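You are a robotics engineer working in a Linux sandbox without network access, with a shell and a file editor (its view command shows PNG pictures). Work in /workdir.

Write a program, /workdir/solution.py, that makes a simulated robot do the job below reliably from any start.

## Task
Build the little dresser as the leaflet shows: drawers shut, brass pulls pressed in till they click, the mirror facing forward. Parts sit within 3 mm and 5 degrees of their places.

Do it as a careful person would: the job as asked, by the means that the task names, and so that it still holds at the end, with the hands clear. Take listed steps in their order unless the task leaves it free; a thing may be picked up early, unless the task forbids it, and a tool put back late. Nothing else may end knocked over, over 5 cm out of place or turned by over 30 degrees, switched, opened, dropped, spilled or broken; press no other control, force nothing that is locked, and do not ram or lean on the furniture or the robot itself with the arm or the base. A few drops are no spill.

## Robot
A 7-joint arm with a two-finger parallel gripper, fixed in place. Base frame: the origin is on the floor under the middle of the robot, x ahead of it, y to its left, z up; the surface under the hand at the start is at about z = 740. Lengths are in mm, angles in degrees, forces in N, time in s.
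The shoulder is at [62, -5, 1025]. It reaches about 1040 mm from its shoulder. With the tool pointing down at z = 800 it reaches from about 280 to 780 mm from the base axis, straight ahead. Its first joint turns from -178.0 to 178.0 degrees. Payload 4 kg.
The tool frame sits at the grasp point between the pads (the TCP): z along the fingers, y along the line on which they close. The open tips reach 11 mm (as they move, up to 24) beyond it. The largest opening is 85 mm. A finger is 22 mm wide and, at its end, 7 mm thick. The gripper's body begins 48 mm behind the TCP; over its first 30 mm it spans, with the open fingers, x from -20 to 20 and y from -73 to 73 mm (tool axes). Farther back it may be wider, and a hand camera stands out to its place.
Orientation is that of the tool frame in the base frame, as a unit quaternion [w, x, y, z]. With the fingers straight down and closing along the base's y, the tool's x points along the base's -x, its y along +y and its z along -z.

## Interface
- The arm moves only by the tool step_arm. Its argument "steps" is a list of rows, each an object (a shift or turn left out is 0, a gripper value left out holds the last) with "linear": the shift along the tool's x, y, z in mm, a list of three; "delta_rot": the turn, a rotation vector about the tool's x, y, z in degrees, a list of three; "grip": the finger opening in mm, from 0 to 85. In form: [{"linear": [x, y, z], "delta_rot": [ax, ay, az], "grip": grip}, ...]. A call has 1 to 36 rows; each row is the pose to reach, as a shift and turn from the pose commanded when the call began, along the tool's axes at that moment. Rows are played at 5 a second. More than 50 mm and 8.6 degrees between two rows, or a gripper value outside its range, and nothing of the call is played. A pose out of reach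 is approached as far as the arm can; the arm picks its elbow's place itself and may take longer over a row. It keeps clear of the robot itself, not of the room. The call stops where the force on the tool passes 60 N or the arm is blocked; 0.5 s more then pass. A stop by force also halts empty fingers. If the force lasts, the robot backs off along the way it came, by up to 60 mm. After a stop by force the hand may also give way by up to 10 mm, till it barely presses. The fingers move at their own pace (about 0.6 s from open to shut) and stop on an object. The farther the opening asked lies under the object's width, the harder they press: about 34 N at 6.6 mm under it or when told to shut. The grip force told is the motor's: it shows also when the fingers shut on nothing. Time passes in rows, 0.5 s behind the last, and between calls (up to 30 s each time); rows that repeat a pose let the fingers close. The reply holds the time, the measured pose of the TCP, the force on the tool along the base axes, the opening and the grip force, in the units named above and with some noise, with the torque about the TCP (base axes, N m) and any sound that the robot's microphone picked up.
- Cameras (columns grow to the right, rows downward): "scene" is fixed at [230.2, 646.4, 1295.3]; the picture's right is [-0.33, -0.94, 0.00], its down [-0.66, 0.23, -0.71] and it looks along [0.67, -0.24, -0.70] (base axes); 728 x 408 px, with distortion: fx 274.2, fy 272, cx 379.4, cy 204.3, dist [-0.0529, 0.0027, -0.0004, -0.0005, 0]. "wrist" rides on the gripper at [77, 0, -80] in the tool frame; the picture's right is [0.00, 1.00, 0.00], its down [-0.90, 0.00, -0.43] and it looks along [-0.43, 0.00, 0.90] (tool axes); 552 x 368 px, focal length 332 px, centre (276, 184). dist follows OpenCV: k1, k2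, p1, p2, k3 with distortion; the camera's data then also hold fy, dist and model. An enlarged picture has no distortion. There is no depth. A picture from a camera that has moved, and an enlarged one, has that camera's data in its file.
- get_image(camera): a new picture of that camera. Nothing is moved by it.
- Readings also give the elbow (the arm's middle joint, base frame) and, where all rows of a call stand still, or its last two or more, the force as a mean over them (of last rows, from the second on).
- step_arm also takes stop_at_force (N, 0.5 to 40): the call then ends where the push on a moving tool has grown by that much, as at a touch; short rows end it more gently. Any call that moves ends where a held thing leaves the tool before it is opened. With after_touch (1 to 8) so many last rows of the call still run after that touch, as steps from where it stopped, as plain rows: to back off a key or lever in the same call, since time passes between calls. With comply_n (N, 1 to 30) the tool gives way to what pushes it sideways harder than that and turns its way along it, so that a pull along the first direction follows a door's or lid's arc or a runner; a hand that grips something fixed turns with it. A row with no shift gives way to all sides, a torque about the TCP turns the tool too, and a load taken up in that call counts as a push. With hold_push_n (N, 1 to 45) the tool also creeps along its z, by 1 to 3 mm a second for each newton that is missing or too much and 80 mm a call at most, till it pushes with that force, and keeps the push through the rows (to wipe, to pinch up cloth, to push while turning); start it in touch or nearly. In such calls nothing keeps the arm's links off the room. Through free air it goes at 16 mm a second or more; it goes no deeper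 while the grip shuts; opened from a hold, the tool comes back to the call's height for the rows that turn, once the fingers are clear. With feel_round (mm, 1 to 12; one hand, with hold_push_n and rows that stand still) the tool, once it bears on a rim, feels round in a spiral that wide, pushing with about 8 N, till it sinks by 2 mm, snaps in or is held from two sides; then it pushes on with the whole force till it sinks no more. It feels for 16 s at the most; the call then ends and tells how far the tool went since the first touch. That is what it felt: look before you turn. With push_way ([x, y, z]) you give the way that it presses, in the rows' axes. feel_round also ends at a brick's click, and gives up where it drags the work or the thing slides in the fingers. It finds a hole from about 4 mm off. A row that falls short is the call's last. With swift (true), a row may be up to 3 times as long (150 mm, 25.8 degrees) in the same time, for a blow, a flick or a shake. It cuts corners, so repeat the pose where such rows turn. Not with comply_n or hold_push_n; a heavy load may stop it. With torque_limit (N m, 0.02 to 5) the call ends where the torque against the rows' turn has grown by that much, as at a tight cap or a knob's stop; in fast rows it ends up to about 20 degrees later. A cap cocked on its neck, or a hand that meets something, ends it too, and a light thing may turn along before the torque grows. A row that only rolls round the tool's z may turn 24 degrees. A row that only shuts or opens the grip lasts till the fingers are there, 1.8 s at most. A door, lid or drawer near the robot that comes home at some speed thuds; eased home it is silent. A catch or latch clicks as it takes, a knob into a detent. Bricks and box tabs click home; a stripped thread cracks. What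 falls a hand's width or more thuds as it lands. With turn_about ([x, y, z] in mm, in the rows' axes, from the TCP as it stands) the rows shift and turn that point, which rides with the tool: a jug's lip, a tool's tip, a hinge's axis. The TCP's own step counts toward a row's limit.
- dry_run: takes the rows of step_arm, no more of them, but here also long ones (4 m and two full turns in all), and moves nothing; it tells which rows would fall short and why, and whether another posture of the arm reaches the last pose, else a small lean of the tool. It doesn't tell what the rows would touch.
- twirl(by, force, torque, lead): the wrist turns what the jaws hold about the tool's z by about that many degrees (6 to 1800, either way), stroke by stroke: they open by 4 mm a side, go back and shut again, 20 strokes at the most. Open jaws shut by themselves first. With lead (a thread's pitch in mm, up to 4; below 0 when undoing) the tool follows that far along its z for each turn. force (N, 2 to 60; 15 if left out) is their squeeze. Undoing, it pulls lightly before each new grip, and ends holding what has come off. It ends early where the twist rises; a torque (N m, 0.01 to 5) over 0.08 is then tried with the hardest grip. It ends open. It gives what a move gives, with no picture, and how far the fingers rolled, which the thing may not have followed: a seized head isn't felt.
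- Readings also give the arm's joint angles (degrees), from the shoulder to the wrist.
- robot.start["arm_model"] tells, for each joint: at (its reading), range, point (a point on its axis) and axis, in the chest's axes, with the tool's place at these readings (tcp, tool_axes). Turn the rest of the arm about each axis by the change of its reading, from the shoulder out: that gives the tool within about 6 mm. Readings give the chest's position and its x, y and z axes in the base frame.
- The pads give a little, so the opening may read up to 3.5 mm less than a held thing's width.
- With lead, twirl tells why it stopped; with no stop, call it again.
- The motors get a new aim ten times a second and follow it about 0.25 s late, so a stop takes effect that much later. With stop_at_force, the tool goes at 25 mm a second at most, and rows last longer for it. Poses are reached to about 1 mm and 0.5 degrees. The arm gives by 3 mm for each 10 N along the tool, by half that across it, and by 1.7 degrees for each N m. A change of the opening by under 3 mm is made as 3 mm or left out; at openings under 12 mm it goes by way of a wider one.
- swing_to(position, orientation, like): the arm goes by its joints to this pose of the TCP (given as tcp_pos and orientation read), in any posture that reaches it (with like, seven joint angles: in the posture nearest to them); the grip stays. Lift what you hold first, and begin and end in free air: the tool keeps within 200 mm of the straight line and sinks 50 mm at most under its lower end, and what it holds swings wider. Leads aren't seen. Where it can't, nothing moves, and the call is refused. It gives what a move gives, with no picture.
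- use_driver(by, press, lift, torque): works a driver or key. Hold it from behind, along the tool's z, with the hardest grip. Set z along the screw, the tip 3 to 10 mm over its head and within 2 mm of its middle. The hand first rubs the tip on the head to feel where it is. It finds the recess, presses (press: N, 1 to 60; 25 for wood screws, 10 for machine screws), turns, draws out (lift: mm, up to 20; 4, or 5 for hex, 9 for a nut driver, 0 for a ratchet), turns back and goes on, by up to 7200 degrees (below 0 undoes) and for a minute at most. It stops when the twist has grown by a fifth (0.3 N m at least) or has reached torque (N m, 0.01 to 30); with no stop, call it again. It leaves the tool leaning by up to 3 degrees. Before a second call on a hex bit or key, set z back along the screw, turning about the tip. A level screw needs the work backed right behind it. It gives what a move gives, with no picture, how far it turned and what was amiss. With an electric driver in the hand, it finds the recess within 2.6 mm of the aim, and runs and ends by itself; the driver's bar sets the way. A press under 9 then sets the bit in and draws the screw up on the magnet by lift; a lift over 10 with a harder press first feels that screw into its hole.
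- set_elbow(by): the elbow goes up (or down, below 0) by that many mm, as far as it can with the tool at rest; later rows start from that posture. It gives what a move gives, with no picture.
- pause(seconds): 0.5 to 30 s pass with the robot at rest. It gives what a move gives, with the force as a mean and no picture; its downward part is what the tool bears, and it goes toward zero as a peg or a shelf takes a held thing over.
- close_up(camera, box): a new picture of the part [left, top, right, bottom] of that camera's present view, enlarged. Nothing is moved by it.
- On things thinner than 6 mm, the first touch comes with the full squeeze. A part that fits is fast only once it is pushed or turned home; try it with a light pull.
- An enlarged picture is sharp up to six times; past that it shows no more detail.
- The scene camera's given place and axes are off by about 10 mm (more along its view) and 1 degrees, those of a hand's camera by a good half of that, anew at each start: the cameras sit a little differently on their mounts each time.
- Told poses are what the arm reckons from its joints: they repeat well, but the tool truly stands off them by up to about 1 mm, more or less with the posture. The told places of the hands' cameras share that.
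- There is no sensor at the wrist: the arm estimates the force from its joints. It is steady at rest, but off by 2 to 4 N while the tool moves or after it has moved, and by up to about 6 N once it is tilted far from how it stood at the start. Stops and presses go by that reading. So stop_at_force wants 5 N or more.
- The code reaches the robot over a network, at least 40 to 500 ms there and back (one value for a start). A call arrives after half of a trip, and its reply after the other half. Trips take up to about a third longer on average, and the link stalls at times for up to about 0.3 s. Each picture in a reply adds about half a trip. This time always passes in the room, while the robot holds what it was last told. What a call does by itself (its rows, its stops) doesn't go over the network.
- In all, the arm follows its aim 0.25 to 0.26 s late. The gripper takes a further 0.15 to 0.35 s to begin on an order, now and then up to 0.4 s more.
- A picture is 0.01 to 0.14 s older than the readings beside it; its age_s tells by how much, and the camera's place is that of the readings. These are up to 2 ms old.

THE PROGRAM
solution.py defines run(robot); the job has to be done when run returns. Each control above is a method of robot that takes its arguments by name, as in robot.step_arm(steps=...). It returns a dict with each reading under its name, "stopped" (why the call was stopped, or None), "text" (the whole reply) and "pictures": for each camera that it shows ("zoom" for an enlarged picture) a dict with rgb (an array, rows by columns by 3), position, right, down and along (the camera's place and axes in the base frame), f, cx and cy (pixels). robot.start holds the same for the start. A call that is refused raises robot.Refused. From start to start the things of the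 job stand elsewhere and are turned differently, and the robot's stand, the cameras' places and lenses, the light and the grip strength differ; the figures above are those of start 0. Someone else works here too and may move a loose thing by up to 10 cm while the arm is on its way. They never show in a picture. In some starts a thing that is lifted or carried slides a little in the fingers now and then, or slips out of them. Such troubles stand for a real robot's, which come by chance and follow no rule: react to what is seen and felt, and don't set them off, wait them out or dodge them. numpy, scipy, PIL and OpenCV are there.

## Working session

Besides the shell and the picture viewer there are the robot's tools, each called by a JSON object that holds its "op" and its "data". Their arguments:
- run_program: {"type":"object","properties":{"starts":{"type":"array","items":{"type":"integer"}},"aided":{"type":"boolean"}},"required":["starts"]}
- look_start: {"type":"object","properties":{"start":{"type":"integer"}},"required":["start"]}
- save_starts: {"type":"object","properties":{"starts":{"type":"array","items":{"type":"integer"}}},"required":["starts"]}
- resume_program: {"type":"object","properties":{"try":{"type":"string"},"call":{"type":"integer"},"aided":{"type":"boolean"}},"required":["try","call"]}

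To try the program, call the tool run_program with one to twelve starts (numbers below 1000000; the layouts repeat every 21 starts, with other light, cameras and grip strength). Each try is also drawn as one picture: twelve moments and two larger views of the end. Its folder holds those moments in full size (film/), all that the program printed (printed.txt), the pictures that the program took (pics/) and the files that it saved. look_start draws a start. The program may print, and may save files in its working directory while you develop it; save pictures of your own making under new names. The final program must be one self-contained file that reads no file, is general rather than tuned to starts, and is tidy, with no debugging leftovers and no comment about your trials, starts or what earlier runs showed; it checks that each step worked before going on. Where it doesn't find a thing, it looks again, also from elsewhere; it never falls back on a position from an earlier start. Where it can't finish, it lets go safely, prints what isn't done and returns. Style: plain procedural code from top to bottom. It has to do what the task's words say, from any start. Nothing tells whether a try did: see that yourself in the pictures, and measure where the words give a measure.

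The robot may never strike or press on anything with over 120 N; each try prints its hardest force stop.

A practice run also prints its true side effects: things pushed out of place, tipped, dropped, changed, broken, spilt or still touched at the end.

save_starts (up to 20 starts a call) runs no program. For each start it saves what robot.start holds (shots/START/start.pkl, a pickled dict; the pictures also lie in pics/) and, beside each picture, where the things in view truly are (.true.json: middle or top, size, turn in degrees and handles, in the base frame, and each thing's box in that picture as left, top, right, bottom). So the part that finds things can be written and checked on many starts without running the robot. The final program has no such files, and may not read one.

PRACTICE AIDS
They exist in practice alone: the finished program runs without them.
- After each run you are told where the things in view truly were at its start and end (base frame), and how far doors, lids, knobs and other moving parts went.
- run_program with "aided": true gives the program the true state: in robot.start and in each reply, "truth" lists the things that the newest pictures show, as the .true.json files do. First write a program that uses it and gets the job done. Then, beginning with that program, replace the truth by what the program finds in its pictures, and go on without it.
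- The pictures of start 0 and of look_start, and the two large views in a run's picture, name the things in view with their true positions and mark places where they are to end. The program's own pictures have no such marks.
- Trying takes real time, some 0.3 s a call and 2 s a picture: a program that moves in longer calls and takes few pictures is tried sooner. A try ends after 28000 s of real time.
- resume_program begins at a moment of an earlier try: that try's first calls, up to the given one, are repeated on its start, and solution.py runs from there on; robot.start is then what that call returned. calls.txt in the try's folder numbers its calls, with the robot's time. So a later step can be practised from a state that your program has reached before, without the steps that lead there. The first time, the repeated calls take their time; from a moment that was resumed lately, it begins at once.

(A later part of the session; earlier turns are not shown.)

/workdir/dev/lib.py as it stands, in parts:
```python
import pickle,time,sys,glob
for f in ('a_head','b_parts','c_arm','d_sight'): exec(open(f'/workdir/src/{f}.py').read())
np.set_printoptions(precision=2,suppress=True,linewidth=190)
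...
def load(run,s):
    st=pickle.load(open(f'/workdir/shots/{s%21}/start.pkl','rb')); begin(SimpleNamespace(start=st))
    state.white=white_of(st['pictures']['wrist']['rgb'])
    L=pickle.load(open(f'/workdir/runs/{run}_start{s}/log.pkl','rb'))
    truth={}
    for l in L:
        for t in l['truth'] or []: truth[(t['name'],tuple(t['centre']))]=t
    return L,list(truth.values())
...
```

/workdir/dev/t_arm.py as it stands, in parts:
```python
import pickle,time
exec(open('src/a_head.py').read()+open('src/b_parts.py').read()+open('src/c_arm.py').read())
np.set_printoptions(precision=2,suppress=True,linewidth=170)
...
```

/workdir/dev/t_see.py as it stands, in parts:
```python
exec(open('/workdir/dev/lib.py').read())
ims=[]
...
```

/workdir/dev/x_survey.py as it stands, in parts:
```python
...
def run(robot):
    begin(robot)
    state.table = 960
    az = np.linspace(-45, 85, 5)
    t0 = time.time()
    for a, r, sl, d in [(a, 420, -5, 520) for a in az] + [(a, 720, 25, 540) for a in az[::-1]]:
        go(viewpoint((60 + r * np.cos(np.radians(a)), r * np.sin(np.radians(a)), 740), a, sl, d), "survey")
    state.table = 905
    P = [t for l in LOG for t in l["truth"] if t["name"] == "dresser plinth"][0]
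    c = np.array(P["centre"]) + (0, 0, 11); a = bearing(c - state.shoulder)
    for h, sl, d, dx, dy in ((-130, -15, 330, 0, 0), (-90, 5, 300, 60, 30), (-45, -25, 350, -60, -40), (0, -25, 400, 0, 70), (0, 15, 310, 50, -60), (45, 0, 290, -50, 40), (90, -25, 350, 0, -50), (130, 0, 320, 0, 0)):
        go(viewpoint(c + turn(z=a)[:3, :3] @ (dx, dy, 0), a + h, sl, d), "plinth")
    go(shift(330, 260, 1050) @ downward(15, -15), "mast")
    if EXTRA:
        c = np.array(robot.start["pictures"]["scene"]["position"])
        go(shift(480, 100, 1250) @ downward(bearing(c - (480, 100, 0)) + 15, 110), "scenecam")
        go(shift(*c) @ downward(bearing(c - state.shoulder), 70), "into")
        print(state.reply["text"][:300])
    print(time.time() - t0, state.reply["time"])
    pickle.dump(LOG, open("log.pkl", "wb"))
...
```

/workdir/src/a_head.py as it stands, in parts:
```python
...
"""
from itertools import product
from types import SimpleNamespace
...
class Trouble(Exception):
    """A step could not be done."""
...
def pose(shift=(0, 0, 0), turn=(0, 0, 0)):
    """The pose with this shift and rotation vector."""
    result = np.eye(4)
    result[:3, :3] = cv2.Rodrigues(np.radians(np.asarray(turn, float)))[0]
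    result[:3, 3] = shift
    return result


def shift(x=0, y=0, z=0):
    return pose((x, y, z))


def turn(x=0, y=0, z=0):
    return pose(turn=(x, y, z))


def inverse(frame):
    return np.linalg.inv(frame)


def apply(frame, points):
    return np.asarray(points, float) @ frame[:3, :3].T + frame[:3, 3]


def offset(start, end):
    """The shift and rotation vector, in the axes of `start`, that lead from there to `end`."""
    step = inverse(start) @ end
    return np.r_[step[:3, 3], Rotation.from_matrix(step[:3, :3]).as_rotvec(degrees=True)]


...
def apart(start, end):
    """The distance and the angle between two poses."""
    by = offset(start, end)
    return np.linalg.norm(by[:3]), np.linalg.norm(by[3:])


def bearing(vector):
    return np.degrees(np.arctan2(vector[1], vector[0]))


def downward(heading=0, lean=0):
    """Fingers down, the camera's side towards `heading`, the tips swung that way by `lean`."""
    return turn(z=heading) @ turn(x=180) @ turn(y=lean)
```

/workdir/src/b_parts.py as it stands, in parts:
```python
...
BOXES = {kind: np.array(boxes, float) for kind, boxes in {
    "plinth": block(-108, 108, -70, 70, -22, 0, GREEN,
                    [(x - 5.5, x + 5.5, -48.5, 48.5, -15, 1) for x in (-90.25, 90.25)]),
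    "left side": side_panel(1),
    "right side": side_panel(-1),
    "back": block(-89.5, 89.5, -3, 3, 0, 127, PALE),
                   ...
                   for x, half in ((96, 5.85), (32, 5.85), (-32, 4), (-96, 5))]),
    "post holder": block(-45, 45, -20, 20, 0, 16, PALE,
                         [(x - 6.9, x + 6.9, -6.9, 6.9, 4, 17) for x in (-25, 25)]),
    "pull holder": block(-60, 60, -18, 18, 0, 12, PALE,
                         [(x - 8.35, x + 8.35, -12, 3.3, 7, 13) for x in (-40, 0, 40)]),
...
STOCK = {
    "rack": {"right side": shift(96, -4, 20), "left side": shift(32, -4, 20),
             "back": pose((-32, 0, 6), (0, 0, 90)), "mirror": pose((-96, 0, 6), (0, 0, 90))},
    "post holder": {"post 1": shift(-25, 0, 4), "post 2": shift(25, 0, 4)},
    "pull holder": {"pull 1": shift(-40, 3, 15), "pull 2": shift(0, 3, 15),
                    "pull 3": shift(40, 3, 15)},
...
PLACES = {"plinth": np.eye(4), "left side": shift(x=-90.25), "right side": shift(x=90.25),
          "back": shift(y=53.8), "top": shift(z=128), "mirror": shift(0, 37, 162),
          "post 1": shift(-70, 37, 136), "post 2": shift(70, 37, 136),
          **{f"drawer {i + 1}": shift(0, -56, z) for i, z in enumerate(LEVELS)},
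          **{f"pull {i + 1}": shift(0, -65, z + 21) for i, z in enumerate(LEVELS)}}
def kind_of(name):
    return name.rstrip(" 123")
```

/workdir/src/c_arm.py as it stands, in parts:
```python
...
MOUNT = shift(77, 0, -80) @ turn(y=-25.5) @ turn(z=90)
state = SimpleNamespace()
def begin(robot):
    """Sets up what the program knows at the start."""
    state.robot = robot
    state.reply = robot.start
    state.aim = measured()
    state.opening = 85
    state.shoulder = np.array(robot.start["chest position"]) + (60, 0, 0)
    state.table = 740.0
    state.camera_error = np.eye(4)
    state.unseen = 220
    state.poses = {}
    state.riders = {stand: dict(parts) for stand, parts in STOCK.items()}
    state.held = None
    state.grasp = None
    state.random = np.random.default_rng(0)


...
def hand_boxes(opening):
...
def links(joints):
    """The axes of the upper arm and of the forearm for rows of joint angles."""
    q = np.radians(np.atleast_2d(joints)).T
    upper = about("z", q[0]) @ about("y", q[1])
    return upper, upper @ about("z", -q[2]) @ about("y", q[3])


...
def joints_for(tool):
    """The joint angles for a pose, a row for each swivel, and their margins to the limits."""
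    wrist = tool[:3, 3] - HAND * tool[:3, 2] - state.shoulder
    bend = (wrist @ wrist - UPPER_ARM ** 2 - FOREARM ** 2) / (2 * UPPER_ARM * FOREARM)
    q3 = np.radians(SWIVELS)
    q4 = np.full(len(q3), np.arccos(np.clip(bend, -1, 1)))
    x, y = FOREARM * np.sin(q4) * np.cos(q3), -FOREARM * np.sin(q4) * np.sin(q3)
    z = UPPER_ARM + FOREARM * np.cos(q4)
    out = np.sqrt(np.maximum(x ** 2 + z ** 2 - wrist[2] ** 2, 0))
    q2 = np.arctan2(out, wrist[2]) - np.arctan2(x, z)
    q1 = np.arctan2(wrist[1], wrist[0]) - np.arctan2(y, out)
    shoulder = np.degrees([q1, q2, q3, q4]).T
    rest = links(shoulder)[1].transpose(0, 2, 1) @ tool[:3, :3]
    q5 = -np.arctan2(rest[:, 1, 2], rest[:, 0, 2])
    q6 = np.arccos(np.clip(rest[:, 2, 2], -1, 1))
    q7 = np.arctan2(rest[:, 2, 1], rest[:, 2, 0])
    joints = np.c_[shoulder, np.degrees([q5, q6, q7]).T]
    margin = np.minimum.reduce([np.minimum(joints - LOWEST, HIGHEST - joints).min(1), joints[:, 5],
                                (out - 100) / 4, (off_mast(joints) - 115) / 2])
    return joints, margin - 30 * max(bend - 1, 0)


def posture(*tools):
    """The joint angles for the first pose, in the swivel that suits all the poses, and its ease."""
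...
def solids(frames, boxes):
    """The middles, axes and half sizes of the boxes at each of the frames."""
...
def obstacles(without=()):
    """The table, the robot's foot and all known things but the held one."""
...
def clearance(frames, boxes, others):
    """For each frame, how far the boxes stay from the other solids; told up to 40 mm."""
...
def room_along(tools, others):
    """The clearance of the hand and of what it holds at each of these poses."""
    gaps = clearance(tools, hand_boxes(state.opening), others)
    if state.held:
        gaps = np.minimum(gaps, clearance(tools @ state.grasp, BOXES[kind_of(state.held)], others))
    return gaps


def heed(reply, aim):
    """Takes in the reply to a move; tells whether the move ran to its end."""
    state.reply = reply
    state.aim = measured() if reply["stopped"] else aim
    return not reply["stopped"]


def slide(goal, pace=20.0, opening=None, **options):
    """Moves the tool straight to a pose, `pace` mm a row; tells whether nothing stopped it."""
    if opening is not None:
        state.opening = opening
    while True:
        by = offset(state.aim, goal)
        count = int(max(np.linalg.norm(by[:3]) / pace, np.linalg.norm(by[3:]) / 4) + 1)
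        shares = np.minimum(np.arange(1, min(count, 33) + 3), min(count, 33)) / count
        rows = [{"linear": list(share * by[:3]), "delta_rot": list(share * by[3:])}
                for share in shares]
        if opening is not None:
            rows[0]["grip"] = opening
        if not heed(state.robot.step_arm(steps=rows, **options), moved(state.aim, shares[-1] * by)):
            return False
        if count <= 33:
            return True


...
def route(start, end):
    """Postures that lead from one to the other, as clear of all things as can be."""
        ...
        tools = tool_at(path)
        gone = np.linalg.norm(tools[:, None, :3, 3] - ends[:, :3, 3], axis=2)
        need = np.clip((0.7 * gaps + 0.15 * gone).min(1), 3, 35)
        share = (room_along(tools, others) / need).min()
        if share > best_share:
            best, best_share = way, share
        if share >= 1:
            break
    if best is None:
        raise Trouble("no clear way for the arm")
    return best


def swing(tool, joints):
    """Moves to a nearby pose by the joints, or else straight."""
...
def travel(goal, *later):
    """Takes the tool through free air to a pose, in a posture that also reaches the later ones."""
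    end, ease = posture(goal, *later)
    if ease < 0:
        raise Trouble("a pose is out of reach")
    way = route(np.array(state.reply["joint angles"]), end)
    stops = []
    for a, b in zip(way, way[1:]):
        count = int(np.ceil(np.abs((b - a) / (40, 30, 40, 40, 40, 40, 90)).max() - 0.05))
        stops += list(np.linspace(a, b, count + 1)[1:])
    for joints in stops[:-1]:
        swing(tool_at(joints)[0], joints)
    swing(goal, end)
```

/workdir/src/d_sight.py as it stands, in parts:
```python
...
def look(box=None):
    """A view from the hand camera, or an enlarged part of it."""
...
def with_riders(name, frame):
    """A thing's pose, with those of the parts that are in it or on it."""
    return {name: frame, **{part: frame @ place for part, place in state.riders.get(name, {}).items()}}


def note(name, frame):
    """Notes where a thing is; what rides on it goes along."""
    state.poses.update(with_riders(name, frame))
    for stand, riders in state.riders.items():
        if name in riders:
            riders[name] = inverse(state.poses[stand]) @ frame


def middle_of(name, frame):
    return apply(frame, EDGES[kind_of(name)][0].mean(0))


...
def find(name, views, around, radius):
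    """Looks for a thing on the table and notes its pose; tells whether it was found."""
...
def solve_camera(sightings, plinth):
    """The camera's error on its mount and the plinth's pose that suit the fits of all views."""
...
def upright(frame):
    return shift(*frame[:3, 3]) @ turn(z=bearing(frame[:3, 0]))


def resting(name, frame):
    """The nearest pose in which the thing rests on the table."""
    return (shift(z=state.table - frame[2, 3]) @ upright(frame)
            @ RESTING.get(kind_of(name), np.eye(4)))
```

```bash
cd /workdir && python3 - <<'E'
import re
s=open('src/c_arm.py').read()
s=s.replace('''    if best is None:
        raise Trouble("no clear way for the arm")
    return best
''','''    return best
''')
s=s.replace('''    """Takes the tool through free air to a pose, in a posture that also reaches the later ones."""
    end, ease = posture(goal, *later)
    if ease < 0:
        raise Trouble("a pose is out of reach")
    way = route(np.array(state.reply["joint angles"]), end)
    stops = []''','''    """Takes the tool through free air to a pose, in a posture that also reaches the later ones.

    Tells whether there was a clear way.
    """
    end, ease = posture(goal, *later)
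    way = route(np.array(state.reply["joint angles"]), end) if ease > 0 else None
    if way is None:
        return False
    stops = []''')
s=s.replace('''    swing(goal, end)
''','''    swing(goal, end)
    rest()
    return True
''')
s=s.replace('''def slide(goal''','''def rest():
    heed(state.robot.pause(seconds=0.6), state.aim)


def grip(opening):
    """Opens or shuts the fingers with the tool at rest; tells how wide they stand then."""
    heed(state.robot.step_arm(steps=3 * [{"grip": opening}]), state.aim)
    state.opening = max(opening, state.reply["gripper_width"])
    return state.reply["gripper_width"]


def slide(goal''',1)
s=s.replace('''def slide(goal, pace=20.0, opening=None, **options):
    """Moves the tool straight to a pose, `pace` mm a row; tells whether nothing stopped it."""
    if opening is not None:
        state.opening = opening
''','''def slide(goal, pace=20.0, **options):
    """Moves the tool straight to a pose, `pace` mm a row; tells whether nothing stopped it."""
''')
s=s.replace('''        if opening is not None:
            rows[0]["grip"] = opening
''','')
s=s.replace("    rest = links(shoulder)[1].transpose(0, 2, 1) @ tool[:3, :3]","    hand = links(shoulder)[1].transpose(0, 2, 1) @ tool[:3, :3]").replace("rest[:, ","hand[:, ")
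s=s.replace("def rest():","def settle():").replace("    rest()\n","    settle()\n")
open('src/c_arm.py','w').write(s)
E
cat > src/e_round.py <<'E'
# ---------------------------------------------------------------- looking round

LOOSE = ("plinth", "drawer 1", "drawer 2", "drawer 3", "top", "rack", "post holder", "pull holder",
         "leaflet")


def viewpoint(point, heading, slant, distance):
    """The tool's pose from which the camera looks at a point, `slant` off the vertical."""
    tool = downward(heading, slant + 25.5)
    camera = tool @ MOUNT
    return shift(*(point - distance * camera[:3, 2] - camera[:3, 3])) @ tool


def views_from(tools, most=99):
    """Views from the first of these poses that the arm can get to."""
    views = []
    for tool in tools:
        if (len(views) < most and posture(tool)[1] > 3
                and room_along(tool[None], obstacles())[0] > 20 and travel(tool)):
            views.append(look())
    return views


def views_of(point, distance, most):
    """A few views of a point from above."""
    outward = bearing(point - state.shoulder)
    return views_from([viewpoint(point, outward + heading, slant, distance) for heading, slant in (
        (0, 0), (50, -10), (0, 20), (-50, -10), (0, -25), (30, 30), (-30, 30), (90, -25))], most)


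def survey():
    """Sweeps the camera over the table until all things of the kit are found."""
    views = []
    for azimuths in (np.linspace(-45, 85, 5), np.linspace(-70, 110, 7)):
        for reach, slant, order in ((420, -5, 1), (720, 25, -1)):
            views += views_from([viewpoint(
                apply(turn(z=azimuth), (reach, 0, state.table)) + state.shoulder * (1, 1, 0),
                azimuth, slant, 530) for azimuth in azimuths[::order]])
        missing = [name for name in LOOSE
                   if name not in state.poses and not find(name, views, state.shoulder, 900)]
        if not missing:
            break
    if set(missing) - {"leaflet"}:
        raise Trouble(f"not found: {', '.join(missing)}")
    state.unseen = 0
    return views


def find_again(name):
    """Looks for a thing that is no longer where it was."""
    before = state.poses[name]
    middle = middle_of(name, before)
    views = []
    for distance, most, radius in ((480, 1, 150), (540, 3, 300)):
        views += views_of(middle, distance, most)
        if views and find(name, views, middle, radius):
            if name == "plinth" and apart(before, state.poses[name])[1] > 90 and len(state.riders[name]) == 0:
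                note(name, state.poses[name] @ turn(z=180))
            return
    raise Trouble(f"the {name} is not to be found")


def calibrate():
    """Finds how the camera sits on the hand, from views of the plinth from all sides."""
    for _ in range(3):
        plinth = resting("plinth", state.poses["plinth"])
        outward = bearing(plinth[:3, 3] - state.shoulder)
        views = views_from([viewpoint(
            apply(shift(*plinth[:3, 3]) @ turn(z=outward), (x, y, 0)), outward + heading, slant, distance)
            for heading, slant, distance, x, y in (
                (130, 0, 320, 0, 0), (90, -25, 350, 0, -50), (45, 0, 290, -50, 40),
                (0, 15, 310, 50, -60), (0, -25, 400, 0, 70), (-45, -25, 350, -60, -40),
                (-90, 5, 300, 60, 30), (-130, -15, 330, 0, 0))])
        sightings = []
        for view in views:
            frame = fit("plinth", plinth, [view], (8, 8, 5, 0.8, 0.8, 1.5))[0]
            frame, share, matches = fit("plinth", frame, [view], (2, 2, 2, 0.5, 0.5, 0.5))
            if share > 0.5:
                sightings.append((frame, matches[0]))
        if len(sightings) >= max(4, len(views) - 1):
            error, plinth, miss = solve_camera(sightings, plinth)
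            if miss < 0.6:
                state.camera_error = error
                return note("plinth", resting("plinth", plinth))
        find_again("plinth")
    raise Trouble("the views of the plinth do not agree")


def refine(name, views, spread=(2.5, 2.5, 0.7, 0.15, 0.15, 1)):
    """Measures a thing on the table anew; tells whether it is still about where it was."""
    frame, share, _ = fit(name, resting(name, state.poses[name]), views, spread)
    if share > 0.5:
        note(name, frame)
    return share > 0.5


E
cat > src/f_plan.py <<'E'
# ---------------------------------------------------------------- planning

HOVER = 75
STEPS = ("right side", "left side", "back", "drawer 1", "drawer 2", "drawer 3", "top",
         "pull 1", "pull 2", "pull 3", "post 1", "post 2", "mirror")


def holds(spot, heading, alongs, leans, foot=None):
    """Tool poses in a part's frame, from either end of it, each with its drawbacks as a cost.

    The camera should see the part's near `foot`, given by how far out and how high it is.
    """
    found = []
    for end, along, lean in product((0, 180), alongs, leans):
        hold = shift(x=along, z=spot[2]) @ downward(0, lean)
        cost = 0.08 * abs(along) + 0.12 * abs(lean)
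        if foot:
            camera = hold @ MOUNT
            _, down, ahead = apply(inverse(camera), (foot[0], 0, foot[1]))
            cost += max(foot[0] + 18 - camera[0, 3], 0) + 2 * max(-np.degrees(down / ahead) - 27, 0)
        found.append((shift(*spot[:2]) @ turn(z=heading + end) @ hold, cost))
    return sorted(found, key=lambda entry: entry[1])


def handling(width, lift, depth, holds, hosts, way=(0, 0, 1), flips=(0,)):
    """How a part is handled.

    It is `width` thick between the fingers, comes free of its stand after `lift`, and goes home
    from `depth` along `way`.  `hosts` tells which parts take it in, and at which of its points.
    """
    return SimpleNamespace(width=width, lift=lift, depth=depth, holds=holds, hosts=hosts,
                           way=np.array(way), flips=flips)


LEANS = range(-40, 41, 5)
SIDE = handling(10, 14, 14, holds((0, 4, 128), 90, range(-20, 31, 10), LEANS, (60, 0)),
                {"plinth": (0, 0, 0)})
HANDLING = {
    "left side": SIDE, "right side": SIDE,
    "back": handling(6, 14, 128, holds((0, 0, 120), 0, range(20, 61, 10), LEANS, (89.5, 0)),
                     {"left side": (-89.5, 0, 128), "right side": (89.5, 0, 128)}, flips=(0, 180)),
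    "drawer": handling(9, 40, 103, holds((0, -4.5, 35), 0, range(-40, 1, 10), range(-20, 21, 5)),
                       {"left side": (-85, 0, 16), "right side": (85, 0, 16)}, way=(0, -1, 0)),
    "top": handling(20, 20, 7, holds((0, 0, 46), 0, (0,), (0,)),
                    {"left side": (-90, 0, 4), "right side": (90, 0, 4)}),
    "pull": handling(16, 10, 8, [(pose((0, -8.5, 17.5)) @ downward(-90, -20), 0)],
                     {"drawer": (0, 0, 0)}, way=(0, -1, 0)),
    "post": handling(12, 12, 12, holds((0, 0, 92), 90, (0,), LEANS, (7.5, 0)),
                     {"top": (0, 0, 12)}, flips=(0, 180)),
    "mirror": handling(8, 14, 72, holds((0, 0, 100), 0, range(0, 46, 9), LEANS, (66, 0)),
                       {"post 1": (-70, 0, 70), "post 2": (70, 0, 70)}),
}


def stand_of(name):
    """The thing that the part waits in or sits on, or else the part itself."""
    return next((stand for stand, riders in state.riders.items() if name in riders), name)


def hosts_of(name):
    hosts = HANDLING[kind_of(name)].hosts
    return {name.replace("pull", host) if host == "drawer" else host: at for host, at in hosts.items()}


def place_of(name):
    """Where a part belongs, going by where the parts that take it in truly stand."""
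    place = upright(state.poses["plinth"]) @ PLACES[name]
    points = np.array([apply(inverse(place) @ state.poses[host] @ inverse(PLACES[host]) @ PLACES[name], at)
                       for host, at in hosts_of(name).items()])
    miss = (points - list(hosts_of(name).values())).mean(0)
    return place @ pose((*miss[:2], 0), (0, 0, bearing(points[-1] - points[0])))


def picking(name, frame, hold):
    """The tool's poses above a part, on it, and with the part lifted."""
    tool = frame @ hold
    return [tool @ shift(z=-HOVER), tool, shift(z=HANDLING[kind_of(name)].lift + 20) @ tool]


def placing(name, place, hold):
    """The tool's poses before a part's place, on the way in, at home, and drawn back."""
    how = HANDLING[kind_of(name)]
    tools = [place @ shift(*(out * how.way)) @ hold for out in (how.depth + 20, how.depth / 2, 0)]
    return tools + [tools[-1] @ shift(z=-HOVER)]


def merit_of(tools, hand, others):
    """How easily and how clear of the other things the hand gets to these poses."""
    ease = posture(*tools)[1]
    if ease < 1:
        return ease - 100
    room = clearance(np.array(tools), hand, others).min()
    return min(ease, 12) - 12 + 2 * (min(room, 5) - 5) - 100 * (room < 0.5)


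def plan(name, source):
    """The merit, the turn of the part and the hold that serve best to bring `source` to a place."""
    how = HANDLING[kind_of(name)]
    place, others = place_of(name), obstacles(without=[source])
    boxes, hand = BOXES[kind_of(name)], hand_boxes(how.width + 10)
    lane = clearance(place @ shift(*((how.depth + 20) * how.way)), boxes,
                     obstacles(without=[source, *with_riders("plinth", place)]))[0]
    best = (-np.inf, 0, None)
    for (hold, cost), flip in product(how.holds, how.flips):
        if -cost > best[0] and clearance(hold, hand[-1:], solids(np.eye(4), boxes))[0] > 3:
            merit = merit_of(placing(name, place, hold), hand, others) - cost
            if merit > best[0] and kind_of(name) != "pull":
                frame = upright(state.poses[source]) @ turn(z=flip)
                merit += merit_of(picking(name, frame, hold), hand, others)
            if merit > best[0]:
                best = (merit, flip, hold)
    return best[0] + min(lane - 8, 0) - 100 * (lane < 2), *best[1:]


def choose_part(name):
    """Gives the name to the best of the like parts that are left, and tells its merit and hold."""
    left = [part for part in STEPS[STEPS.index(name):] if kind_of(part) == kind_of(name)]
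    merit, flip, hold, source = max(((*plan(name, part), part) for part in left), key=lambda p: p[0])
    for table in (state.poses, *state.riders.values()):
        table.update({b: table.pop(a) for a, b in {name: source, source: name}.items() if a in table})
    note(name, state.poses[name] @ turn(z=flip))
    return merit, hold


def count_as_built(name, frame):
    state.riders.get(stand_of(name), {}).pop(name, None)
    state.riders["plinth"][name] = None
    note(name, frame)


def choose_front():
    """The plinth is the same from both sides: makes that one the front which suits the arm."""
    poses, riders = state.poses, state.riders
    merits = {}
    for flip in (0, 180):
        state.poses, state.riders = deepcopy((poses, riders))
        note("plinth", poses["plinth"] @ turn(z=flip))
        merits[flip] = 0
        for name in STEPS:
            merits[flip] += choose_part(name)[0]
            count_as_built(name, place_of(name))
    state.poses, state.riders = poses, riders
    note("plinth", poses["plinth"] @ turn(z=max(merits, key=merits.get)))


E
sed -i 's/^from itertools import product/from copy import deepcopy\nfrom itertools import product/' src/a_head.py
sed -i 's/    state.riders = {stand: dict(parts) for stand, parts in STOCK.items()}/    state.riders = {"plinth": {}, **deepcopy(STOCK)}/' src/c_arm.py
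sed -i "s/for f in ('a_head','b_parts','c_arm','d_sight'): exec(open(f'\/workdir\/src\/{f}.py').read())/for f in sorted(glob.glob('\/workdir\/src\/*.py')): exec(compile(open(f).read(),f,'exec'))/" dev/lib.py
cat > dev/t_plan.py <<'E'
exec(open('/workdir/dev/lib.py').read())
import json
def layout(s):
    st=pickle.load(open(f'/workdir/shots/{s}/start.pkl','rb')); begin(SimpleNamespace(start=st)); state.unseen=0
    T={}
    for f in sorted(glob.glob(f'/workdir/shots/{s}/pics/*.true.json')):
        d=json.load(open(f))
        for t in (d if isinstance(d,list) else d.get('things',d)): T[(t['name'],tuple(t['centre']))]=t
    k=0
    def put(name,t,yaw=0):
        B=BOXES[kind_of(name)]; c=(B[:,0:6:2].min(0)+B[:,1:6:2].max(0))/2
        return shift(*t['centre'])@turn(z=t['yaw']+yaw)@shift(*-c)
    for t in T.values():
        n=t['name']
        if n=='dresser plinth': note('plinth',put('plinth',t))
        if n=='little drawer': k+=1; note(f'drawer {k}',put('drawer',t))
        if n=='dresser top': note('top',put('top',t))
        if n=='right dresser side': note('rack',put('right side',t)@inverse(STOCK['rack']['right side']))
        if n=='post holder': note('post holder',put('post holder',t))
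        if n=='knob holder': note('pull holder',put('pull holder',t))
    a=bearing(state.poses['plinth'][:3,3]-state.shoulder)
    if 'post holder' not in state.poses: note('post holder',shift(60,0,740)@turn(z=a-50)@shift(760,0,0)@turn(z=-90))
    if 'pull holder' not in state.poses: note('pull holder',shift(60,0,740)@turn(z=a-20)@shift(680,0,0)@turn(z=-90))
if __name__=='__main__':
  for s in map(int,sys.argv[1:]):
    layout(s); t=time.time()
    poses,riders=state.poses,state.riders
    for flip in (0,180):
        state.poses, state.riders = deepcopy((poses, riders))
        note("plinth", poses["plinth"] @ turn(z=flip))
        P=state.poses['plinth']; out=[]
        for name in STEPS:
            m,h=choose_part(name); count_as_built(name,place_of(name))
            out.append(f"{name[0]}{name[-1]}{m:5.0f}({np.degrees(np.arcsin(h[2,0])):.0f})")
        print(s,f"r{np.linalg.norm((P[:3,3]-state.shoulder)[:2]):.0f} f{(bearing(-P[:3,1])-bearing(P[:3,3]-state.shoulder)+180)%360-180:4.0f}",' '.join(out))
  print(time.time()-t)
E
(python3 dev/t_plan.py 0 1 2 3 4 5 6 7 8 9 > /tmp/a.txt 2>&1 &  python3 dev/t_plan.py 10 11 12 13 14 15 16 17 18 19 > /tmp/b.txt 2>&1; wait); cat /tmp/a.txt /tmp/b.txt
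```

```text
0 r455 f -23 re   -1(-5) le   -1(-5) bk   -6(-15) d1   -2(0) d2    0(0) d3   -8(20) tp    0(0) p1 -110(-20) p2 -110(-20) p3 -110(-20) p1    0(0) p2    0(0) mr   -8(-35)
0 r455 f 157 re   -1(-5) le   -1(-5) bk   -6(-15) d1   -2(0) d2    0(0) d3  -10(-10) tp    0(0) p1 -114(-20) p2 -112(-20) p3 -110(-20) p1    0(0) p2    0(0) mr  -22(-30)
1 r437 f-173 re   -1(-5) le   -1(-5) bk   -3(0) d1   -4(20) d2   -2(20) d3   -1(-5) tp    0(0) p1 -101(-20) p2 -120(-20) p3 -116(-20) p1   -2(15) p2   -2(15) mr   -1(0)
1 r437 f   7 re   -1(-5) le   -1(-5) bk   -3(0) d1   -2(0) d2    0(0) d3    0(0) tp    0(0) p1 -110(-20) p2 -110(-20) p3 -110(-20) p1   -2(-15) p2   -2(15) mr   -1(0)
2 r537 f  71 re   -1(-5) le   -2(-10) bk   -4(-10) d1 -108(0) d2    0(0) d3    0(0) tp   -0(0) p1 -110(-20) p2 -110(-20) p3 -110(-20) p1   -2(-15) p2   -2(-15) mr -125(-5)
2 r537 f-109 re   -1(-5) le   -2(-10) bk   -4(-10) d1 -110(0) d2    0(0) d3    0(0) tp   -0(0) p1 -110(-20) p2 -110(-20) p3 -110(-20) p1   -2(-15) p2   -2(15) mr   -6(-30)
3 r407 f  62 re   -1(-5) le   -1(-5) bk   -4(-10) d1 -110(0) d2    0(0) d3    0(0) tp    0(0) p1 -110(-20) p2 -110(-20) p3 -110(-20) p1   -2(-15) p2   -2(-15) mr  -14(-15)
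3 r407 f-118 re   -1(-5) le   -1(-5) bk   -4(-10) d1   -2(0) d2    0(0) d3    0(0) tp    0(0) p1 -110(-20) p2 -110(-20) p3 -110(-20) p1   -2(-15) p2   -2(-15) mr  -13(-15)
4 r398 f 128 re   -1(-5) le   -1(-5) bk   -3(-5) d1   -8(0) d2    0(0) d3    0(0) tp    0(0) p1 -110(-20) p2 -110(-20) p3 -110(-20) p1   -2(-15) p2   -2(-15) mr -115(-20)
4 r398 f -52 re   -1(-5) le   -1(-5) bk   -3(-5) d1   -2(0) d2    0(0) d3    0(0) tp    0(0) p1 -110(-20) p2 -110(-20) p3 -110(-20) p1   -2(-15) p2   -2(-15) mr -110(-25)
5 r373 f -61 re   -1(-5) le   -1(-5) bk   -3(0) d1   -2(0) d2    0(0) d3    0(0) tp    0(0) p1 -110(-20) p2 -110(-20) p3 -110(-20) p1   -2(-15) p2   -2(-15) mr   -1(0)
5 r373 f 119 re   -1(-5) le   -1(-5) bk   -3(0) d1   -2(0) d2    0(0) d3    0(0) tp    0(0) p1 -110(-20) p2 -110(-20) p3 -110(-20) p1   -2(-15) p2   -2(-15) mr   -1(0)
6 r498 f  72 re   -1(-5) le   -1(-5) bk   -3(0) d1 -108(0) d2    0(0) d3   -2(-15) tp    0(0) p1 -110(-20) p2 -110(-20) p3 -110(-20) p1   -2(-15) p2   -2(-15) mr   -1(-5)
6 r498 f-108 re   -1(-5) le   -1(-5) bk   -3(0) d1 -110(0) d2    0(0) d3   -2(-15) tp    0(0) p1 -110(-20) p2 -110(-20) p3 -110(-20) p1   -2(-15) p2   -2(15) mr   -1(-5)
7 r495 f  63 re   -1(-5) le   -1(-5) bk   -3(0) d1 -108(0) d2    0(0) d3   -5(20) tp    0(0) p1 -110(-20) p2 -110(-20) p3 -110(-20) p1   -2(-15) p2   -2(-15) mr   -2(-5)
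7 r495 f-117 re   -1(-5) le   -1(-5) bk   -3(0) d1 -110(0) d2    0(0) d3   -5(20) tp    0(0) p1 -110(-20) p2 -110(-20) p3 -110(-20) p1   -2(-15) p2   -2(15) mr   -2(-10)
8 r509 f  79 re   -1(-5) le   -1(-5) bk   -3(0) d1 -108(0) d2    0(0) d3   -1(-10) tp    0(0) p1 -110(-20) p2 -110(-20) p3 -110(-20) p1   -1(-5) p2   -1(-5) mr   -1(0)
8 r509 f-101 re   -1(-5) le   -1(-5) bk   -3(0) d1   -2(0) d2    0(0) d3   -1(-10) tp    0(0) p1 -110(-20) p2 -110(-20) p3 -110(-20) p1   -1(-5) p2   -1(-5) mr   -1(0)
9 r396 f-160 re   -1(-5) le   -1(-5) bk   -3(0) d1   -2(20) d2   -2(15) d3   -1(-10) tp    0(0) p1 -104(-20) p2 -101(-20) p3 -119(-20) p1   -2(-15) p2   -2(-15) mr   -1(0)
9 r396 f  20 re   -1(-5) le   -1(-5) bk   -3(0) d1   -2(0) d2    0(0) d3    0(0) tp    0(0) p1 -110(-20) p2 -110(-20) p3 -110(-20) p1   -2(-15) p2   -2(-15) mr   -1(0)
0.5454931259155273
10 r465 f-111 re   -1(-5) le   -1(-5) bk   -3(0) d1 -110(0) d2    0(0) d3    0(0) tp    0(0) p1 -110(-20) p2 -110(-20) p3 -110(-20) p1   -2(-15) p2   -2(-15) mr   -2(-10)
10 r465 f  69 re   -1(-5) le   -1(-5) bk   -3(0) d1 -108(0) d2    0(0) d3    0(0) tp    0(0) p1 -110(-20) p2 -110(-20) p3 -110(-20) p1   -2(-15) p2   -2(-15) mr   -2(-10)
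11 r382 f -99 re   -1(-5) le   -1(-5) bk   -3(-5) d1 -110(0) d2    0(0) d3   -2(-15) tp    0(0) p1 -110(-20) p2 -110(-20) p3 -110(-20) p1    0(0) p2    0(0) mr   -3(-15)
11 r382 f  81 re   -1(-5) le   -1(-5) bk   -3(-5) d1   -8(0) d2    0(0) d3   -2(-15) tp    0(0) p1 -110(-20) p2 -110(-20) p3 -110(-20) p1    0(0) p2    0(0) mr   -3(-10)
12 r304 f  92 re   -5(-20) le   -1(-5) bk   -3(0) d1   -2(0) d2    0(0) d3   -2(10) tp    0(0) p1 -110(-20) p2 -110(-20) p3 -110(-20) p1    0(0) p2    0(0) mr   -1(0)
12 r304 f -88 re   -1(-5) le   -6(-20) bk   -3(0) d1 -110(0) d2    0(0) d3   -1(-10) tp    0(0) p1 -110(-20) p2 -110(-20) p3 -110(-20) p1    0(0) p2    0(0) mr   -1(0)
13 r568 f -87 re   -1(-5) le   -1(-5) bk   -3(0) d1 -110(0) d2    0(0) d3    0(0) tp    0(0) p1 -110(-20) p2 -110(-20) p3 -110(-20) p1   -2(-15) p2   -8(15) mr   -3(-15)
13 r568 f  93 re   -1(-5) le   -1(-5) bk   -3(0) d1 -108(0) d2    0(0) d3    0(0) tp    0(0) p1 -110(-20) p2 -110(-20) p3 -110(-20) p1   -2(20) p2   -2(-15) mr -119(0)
14 r462 f -86 re   -1(-5) le   -1(-5) bk   -3(0) d1 -110(0) d2    0(0) d3   -4(20) tp    0(0) p1 -110(-20) p2 -110(-20) p3 -110(-20) p1   -2(-15) p2   -2(-15) mr   -1(-5)
14 r462 f  94 re   -1(-5) le   -1(-5) bk   -3(0) d1 -108(0) d2    0(0) d3   -4(20) tp    0(0) p1 -110(-20) p2 -110(-20) p3 -110(-20) p1   -2(-15) p2   -2(-15) mr   -1(-5)
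15 r436 f   4 re   -1(-5) le   -1(-5) bk   -3(-5) d1 -108(0) d2    0(0) d3    0(0) tp    0(0) p1 -110(-20) p2 -110(-20) p3 -110(-20) p1   -2(-15) p2   -2(15) mr   -6(-20)
15 r436 f-176 re   -1(-5) le   -1(-5) bk   -3(-5) d1   -5(20) d2   -3(20) d3   -1(-5) tp    0(0) p1 -102(-20) p2 -120(-20) p3 -116(-20) p1   -2(15) p2   -2(15) mr   -6(-20)
16 r471 f 158 re   -1(-5) le   -1(-5) bk   -3(0) d1   -2(0) d2    0(0) d3   -2(-15) tp    0(0) p1 -112(-20) p2 -110(-20) p3 -110(-20) p1    0(0) p2    0(0) mr   -1(0)
16 r471 f -22 re   -1(-5) le   -1(-5) bk   -3(0) d1   -2(0) d2    0(0) d3   -2(-15) tp    0(0) p1 -110(-20) p2 -110(-20) p3 -112(-20) p1    0(0) p2    0(0) mr   -1(0)
17 r561 f-169 re   -1(-5) le   -1(-5) bk   -3(-5) d1   -2(15) d2    0(0) d3    0(0) tp    0(0) p1 -110(-20) p2 -110(-20) p3 -110(-20) p1   -2(15) p2   -2(15) mr   -3(-15)
17 r561 f  11 re   -1(-5) le   -1(-5) bk   -3(-5) d1 -114(0) d2 -115(-5) d3 -116(-10) tp    0(0) p1 -119(-20) p2 -120(-20) p3 -122(-20) p1   -2(-15) p2   -2(-15) mr   -3(-15)
18 r406 f 152 re   -1(-5) le   -1(-5) bk   -3(0) d1   -2(15) d2   -1(10) d3   -9(0) tp    0(0) p1 -121(-20) p2 -118(-20) p3 -114(-20) p1   -2(-15) p2   -2(-15) mr   -2(-10)
18 r406 f -28 re   -1(-5) le   -1(-5) bk   -3(0) d1   -2(0) d2    0(0) d3   -2(-15) tp    0(0) p1 -110(-20) p2 -110(-20) p3 -110(-20) p1   -2(-15) p2   -2(-15) mr   -2(-10)
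19 r465 f 147 re   -1(-5) le   -1(-5) bk   -3(0) d1   -2(0) d2    0(0) d3    0(0) tp    0(0) p1 -110(-20) p2 -110(-20) p3 -110(-20) p1   -2(15) p2   -2(-15) mr   -2(-10)
19 r465 f -33 re   -1(-5) le   -1(-5) bk   -3(0) d1 -110(0) d2    0(0) d3    0(0) tp    0(0) p1 -110(-20) p2 -110(-20) p3 -110(-20) p1   -2(-15) p2   -2(-15) mr   -2(-10)
0.4981389045715332
```

```bash
cd /workdir && cat > dev/t_lane.py <<'E'
__name__='x'
exec(open('/workdir/dev/t_plan.py').read())
for s in range(20):
    layout(s); out=[]
    for flip in (0,180):
        P=state.poses['plinth']@turn(z=flip)
        o=[]
        for n in ('drawer 1','drawer 2','drawer 3','top','rack','post holder','pull holder'):
            oth=[np.concatenate(c) for c in zip(*[solids(f,BOXES[kind_of(k)]) for k,f in with_riders(n,state.poses[n]).items() if k not in('left side','right side','back')])]
            ds=np.arange(0,140,2)
            g=clearance(np.array([P@PLACES['drawer 1']@shift(0,-d,2) for d in ds]),BOXES['drawer'],oth)
            if g.min()<6: o.append(f"{n}:<6@{ds[(g<6).argmax()]}"+(f",<3@{ds[(g<3).argmax()]}" if g.min()<3 else ''))
        out.append(f"f{(bearing(-P[:3,1])-bearing(P[:3,3]-state.shoulder)+180)%360-180:4.0f} "+' '.join(o))
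    print(s,' || '.join(out))
E
python3 dev/t_lane.py
```

```text
0 f -23  || f 157 
1 f-173  || f   7 
2 f  71 rack:<6@38 || f-109 drawer 1:<6@64,<3@68 drawer 2:<6@78,<3@82
3 f  62 top:<6@40,<3@116 rack:<6@120 || f-118 drawer 1:<6@50,<3@54 drawer 2:<6@34,<3@38
4 f 128 top:<6@104 || f -52 drawer 2:<6@96,<3@100
5 f -61 drawer 2:<6@66,<3@68 || f 119 rack:<6@64
6 f  72 rack:<6@52 || f-108 pull holder:<6@54,<3@58
7 f  63 rack:<6@46 || f-117 drawer 1:<6@84,<3@88 drawer 2:<6@56,<3@60
8 f  79 rack:<6@20 || f-101 drawer 2:<6@96,<3@100
9 f-160  || f  20 
10 f-111 drawer 1:<6@112,<3@114 drawer 2:<6@98,<3@102 || f  69 top:<6@58 rack:<6@58
11 f -99 drawer 1:<6@102,<3@104 drawer 2:<6@82,<3@86 || f  81 top:<6@96
12 f  92 rack:<6@78 || f -88 drawer 1:<6@106,<3@108 drawer 2:<6@110,<3@114
13 f -87 drawer 2:<6@68,<3@70 pull holder:<6@118,<3@120 || f  93 rack:<6@44
14 f -86 drawer 2:<6@62,<3@64 pull holder:<6@94,<3@96 || f  94 top:<6@110 rack:<6@46
15 f   4 rack:<6@102 || f-176 
16 f 158  || f -22 
17 f-169 drawer 1:<6@90,<3@94 || f  11 
18 f 152  || f -28 
19 f 147  || f -33 pull holder:<6@116,<3@118
```

```bash
cd /workdir && cat > dev/t_dbg.py <<'E'
__name__='x'
exec(open('/workdir/dev/t_plan.py').read())
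for s,flip in ((4,0),(4,180),(2,0),(13,180)):
    layout(s); note("plinth", state.poses["plinth"] @ turn(z=flip))
    for name in STEPS[:-1]:
        m,h=choose_part(name); count_as_built(name,place_of(name))
    name='mirror'; how=HANDLING[name]; place=place_of(name); others=obstacles(without=[name]); hand=hand_boxes(18)
    print(s,flip)
    for end in (0,180):
      for along in (0,45):
        o=[]
        for lean in range(-40,41,10):
            hold=turn(z=end)@shift(x=along,z=100)@downward(0,lean)
            o.append(f"{posture(*picking(name,state.poses[name],hold))[1]:4.0f}/{posture(*placing(name,place,hold))[1]:4.0f}")
        print(end,along,' '.join(o))
layout(3); note("plinth", state.poses["plinth"] @ turn(z=180))
for name in STEPS[:3]:
    m,h=choose_part(name); count_as_built(name,place_of(name))
for src in ('drawer 1','drawer 2','drawer 3'): print(plan('drawer 1',src)[0], offset(state.poses['plinth'],state.poses[src]))
print(offset(state.poses['plinth'],place_of('drawer 1')))
E
python3 dev/t_dbg.py
```

```text
4 0
0 0  -44/  25  -38/  25  -32/  25  -27/  25  -21/  25  -16/  19  -12/   9   -2/   0   -3/ -10
0 45  -50/  24  -44/  25  -38/  25  -31/  25  -25/  25  -20/  21  -15/  13   -3/   5   -1/  -2
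180 0   -3/ -10   -2/   0  -12/   9  -16/  19  -21/  25  -27/  25  -32/  25  -38/  25  -44/  25
180 45   -7/ -23   -4/  -7   -5/   5  -14/  15  -18/  25  -23/  25  -28/  25  -33/  25  -38/  25
4 180
0 0  -44/  -7  -38/   2  -32/  11  -27/  20  -21/  25  -16/  25  -12/  25   -2/  24   -3/  17
0 45  -50/ -15  -44/  -3  -38/   7  -31/  18  -25/  25  -20/  25  -15/  25   -3/  25   -1/  20
180 0   -3/  17   -2/  24  -12/  25  -16/  25  -21/  25  -27/  20  -32/  11  -38/   2  -44/  -7
180 45   -7/  15   -4/  21   -5/  25  -14/  25  -18/  25  -23/  22  -28/  14  -33/   6  -38/  -1
2 0
0 0  -68/  22  -56/  24  -47/  22  -37/  22  -28/  16  -19/   3  -13/ -24   10/ -38   14/ -51
0 45  -77/  16  -65/  23  -55/  22  -44/  22  -34/  19  -25/  10  -18/  -5   -2/ -31   12/ -43
180 0   14/ -51   10/ -38  -13/ -24  -19/   3  -28/  20  -37/  25  -47/  25  -56/  25  -68/  22
180 45   14/ -59   13/ -45    9/ -31  -14/ -16  -22/  14  -31/  25  -40/  25  -48/  25  -59/  24
13 180
0 0  -51/  20  -43/  16  -35/  15  -27/  15  -19/   8    0/ -16   18/ -32   19/ -47   18/ -60
0 45  -59/  18  -50/  14  -41/  14  -33/  13  -24/  13  -16/   2    9/ -25   19/ -39   19/ -52
180 0   18/ -60   19/ -47   18/ -32    0/ -16  -19/  13  -27/  25  -35/  25  -43/  25  -51/  21
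180 45   16/ -69   18/ -55   18/ -39   16/ -23  -14/  -8  -21/  25  -28/  25  -36/  25  -43/  23
-1.6 [ -57.67 -223.83  -22.      0.      0.    -78.  ]
-116.0634393428154 [ 119.81 -195.47  -22.      0.      0.    -81.  ]
-116.0634393428154 [ 146.74 -402.09  -22.      0.      0.    176.  ]
[ -0. -56.   0.   0.   0.  -0.]
```

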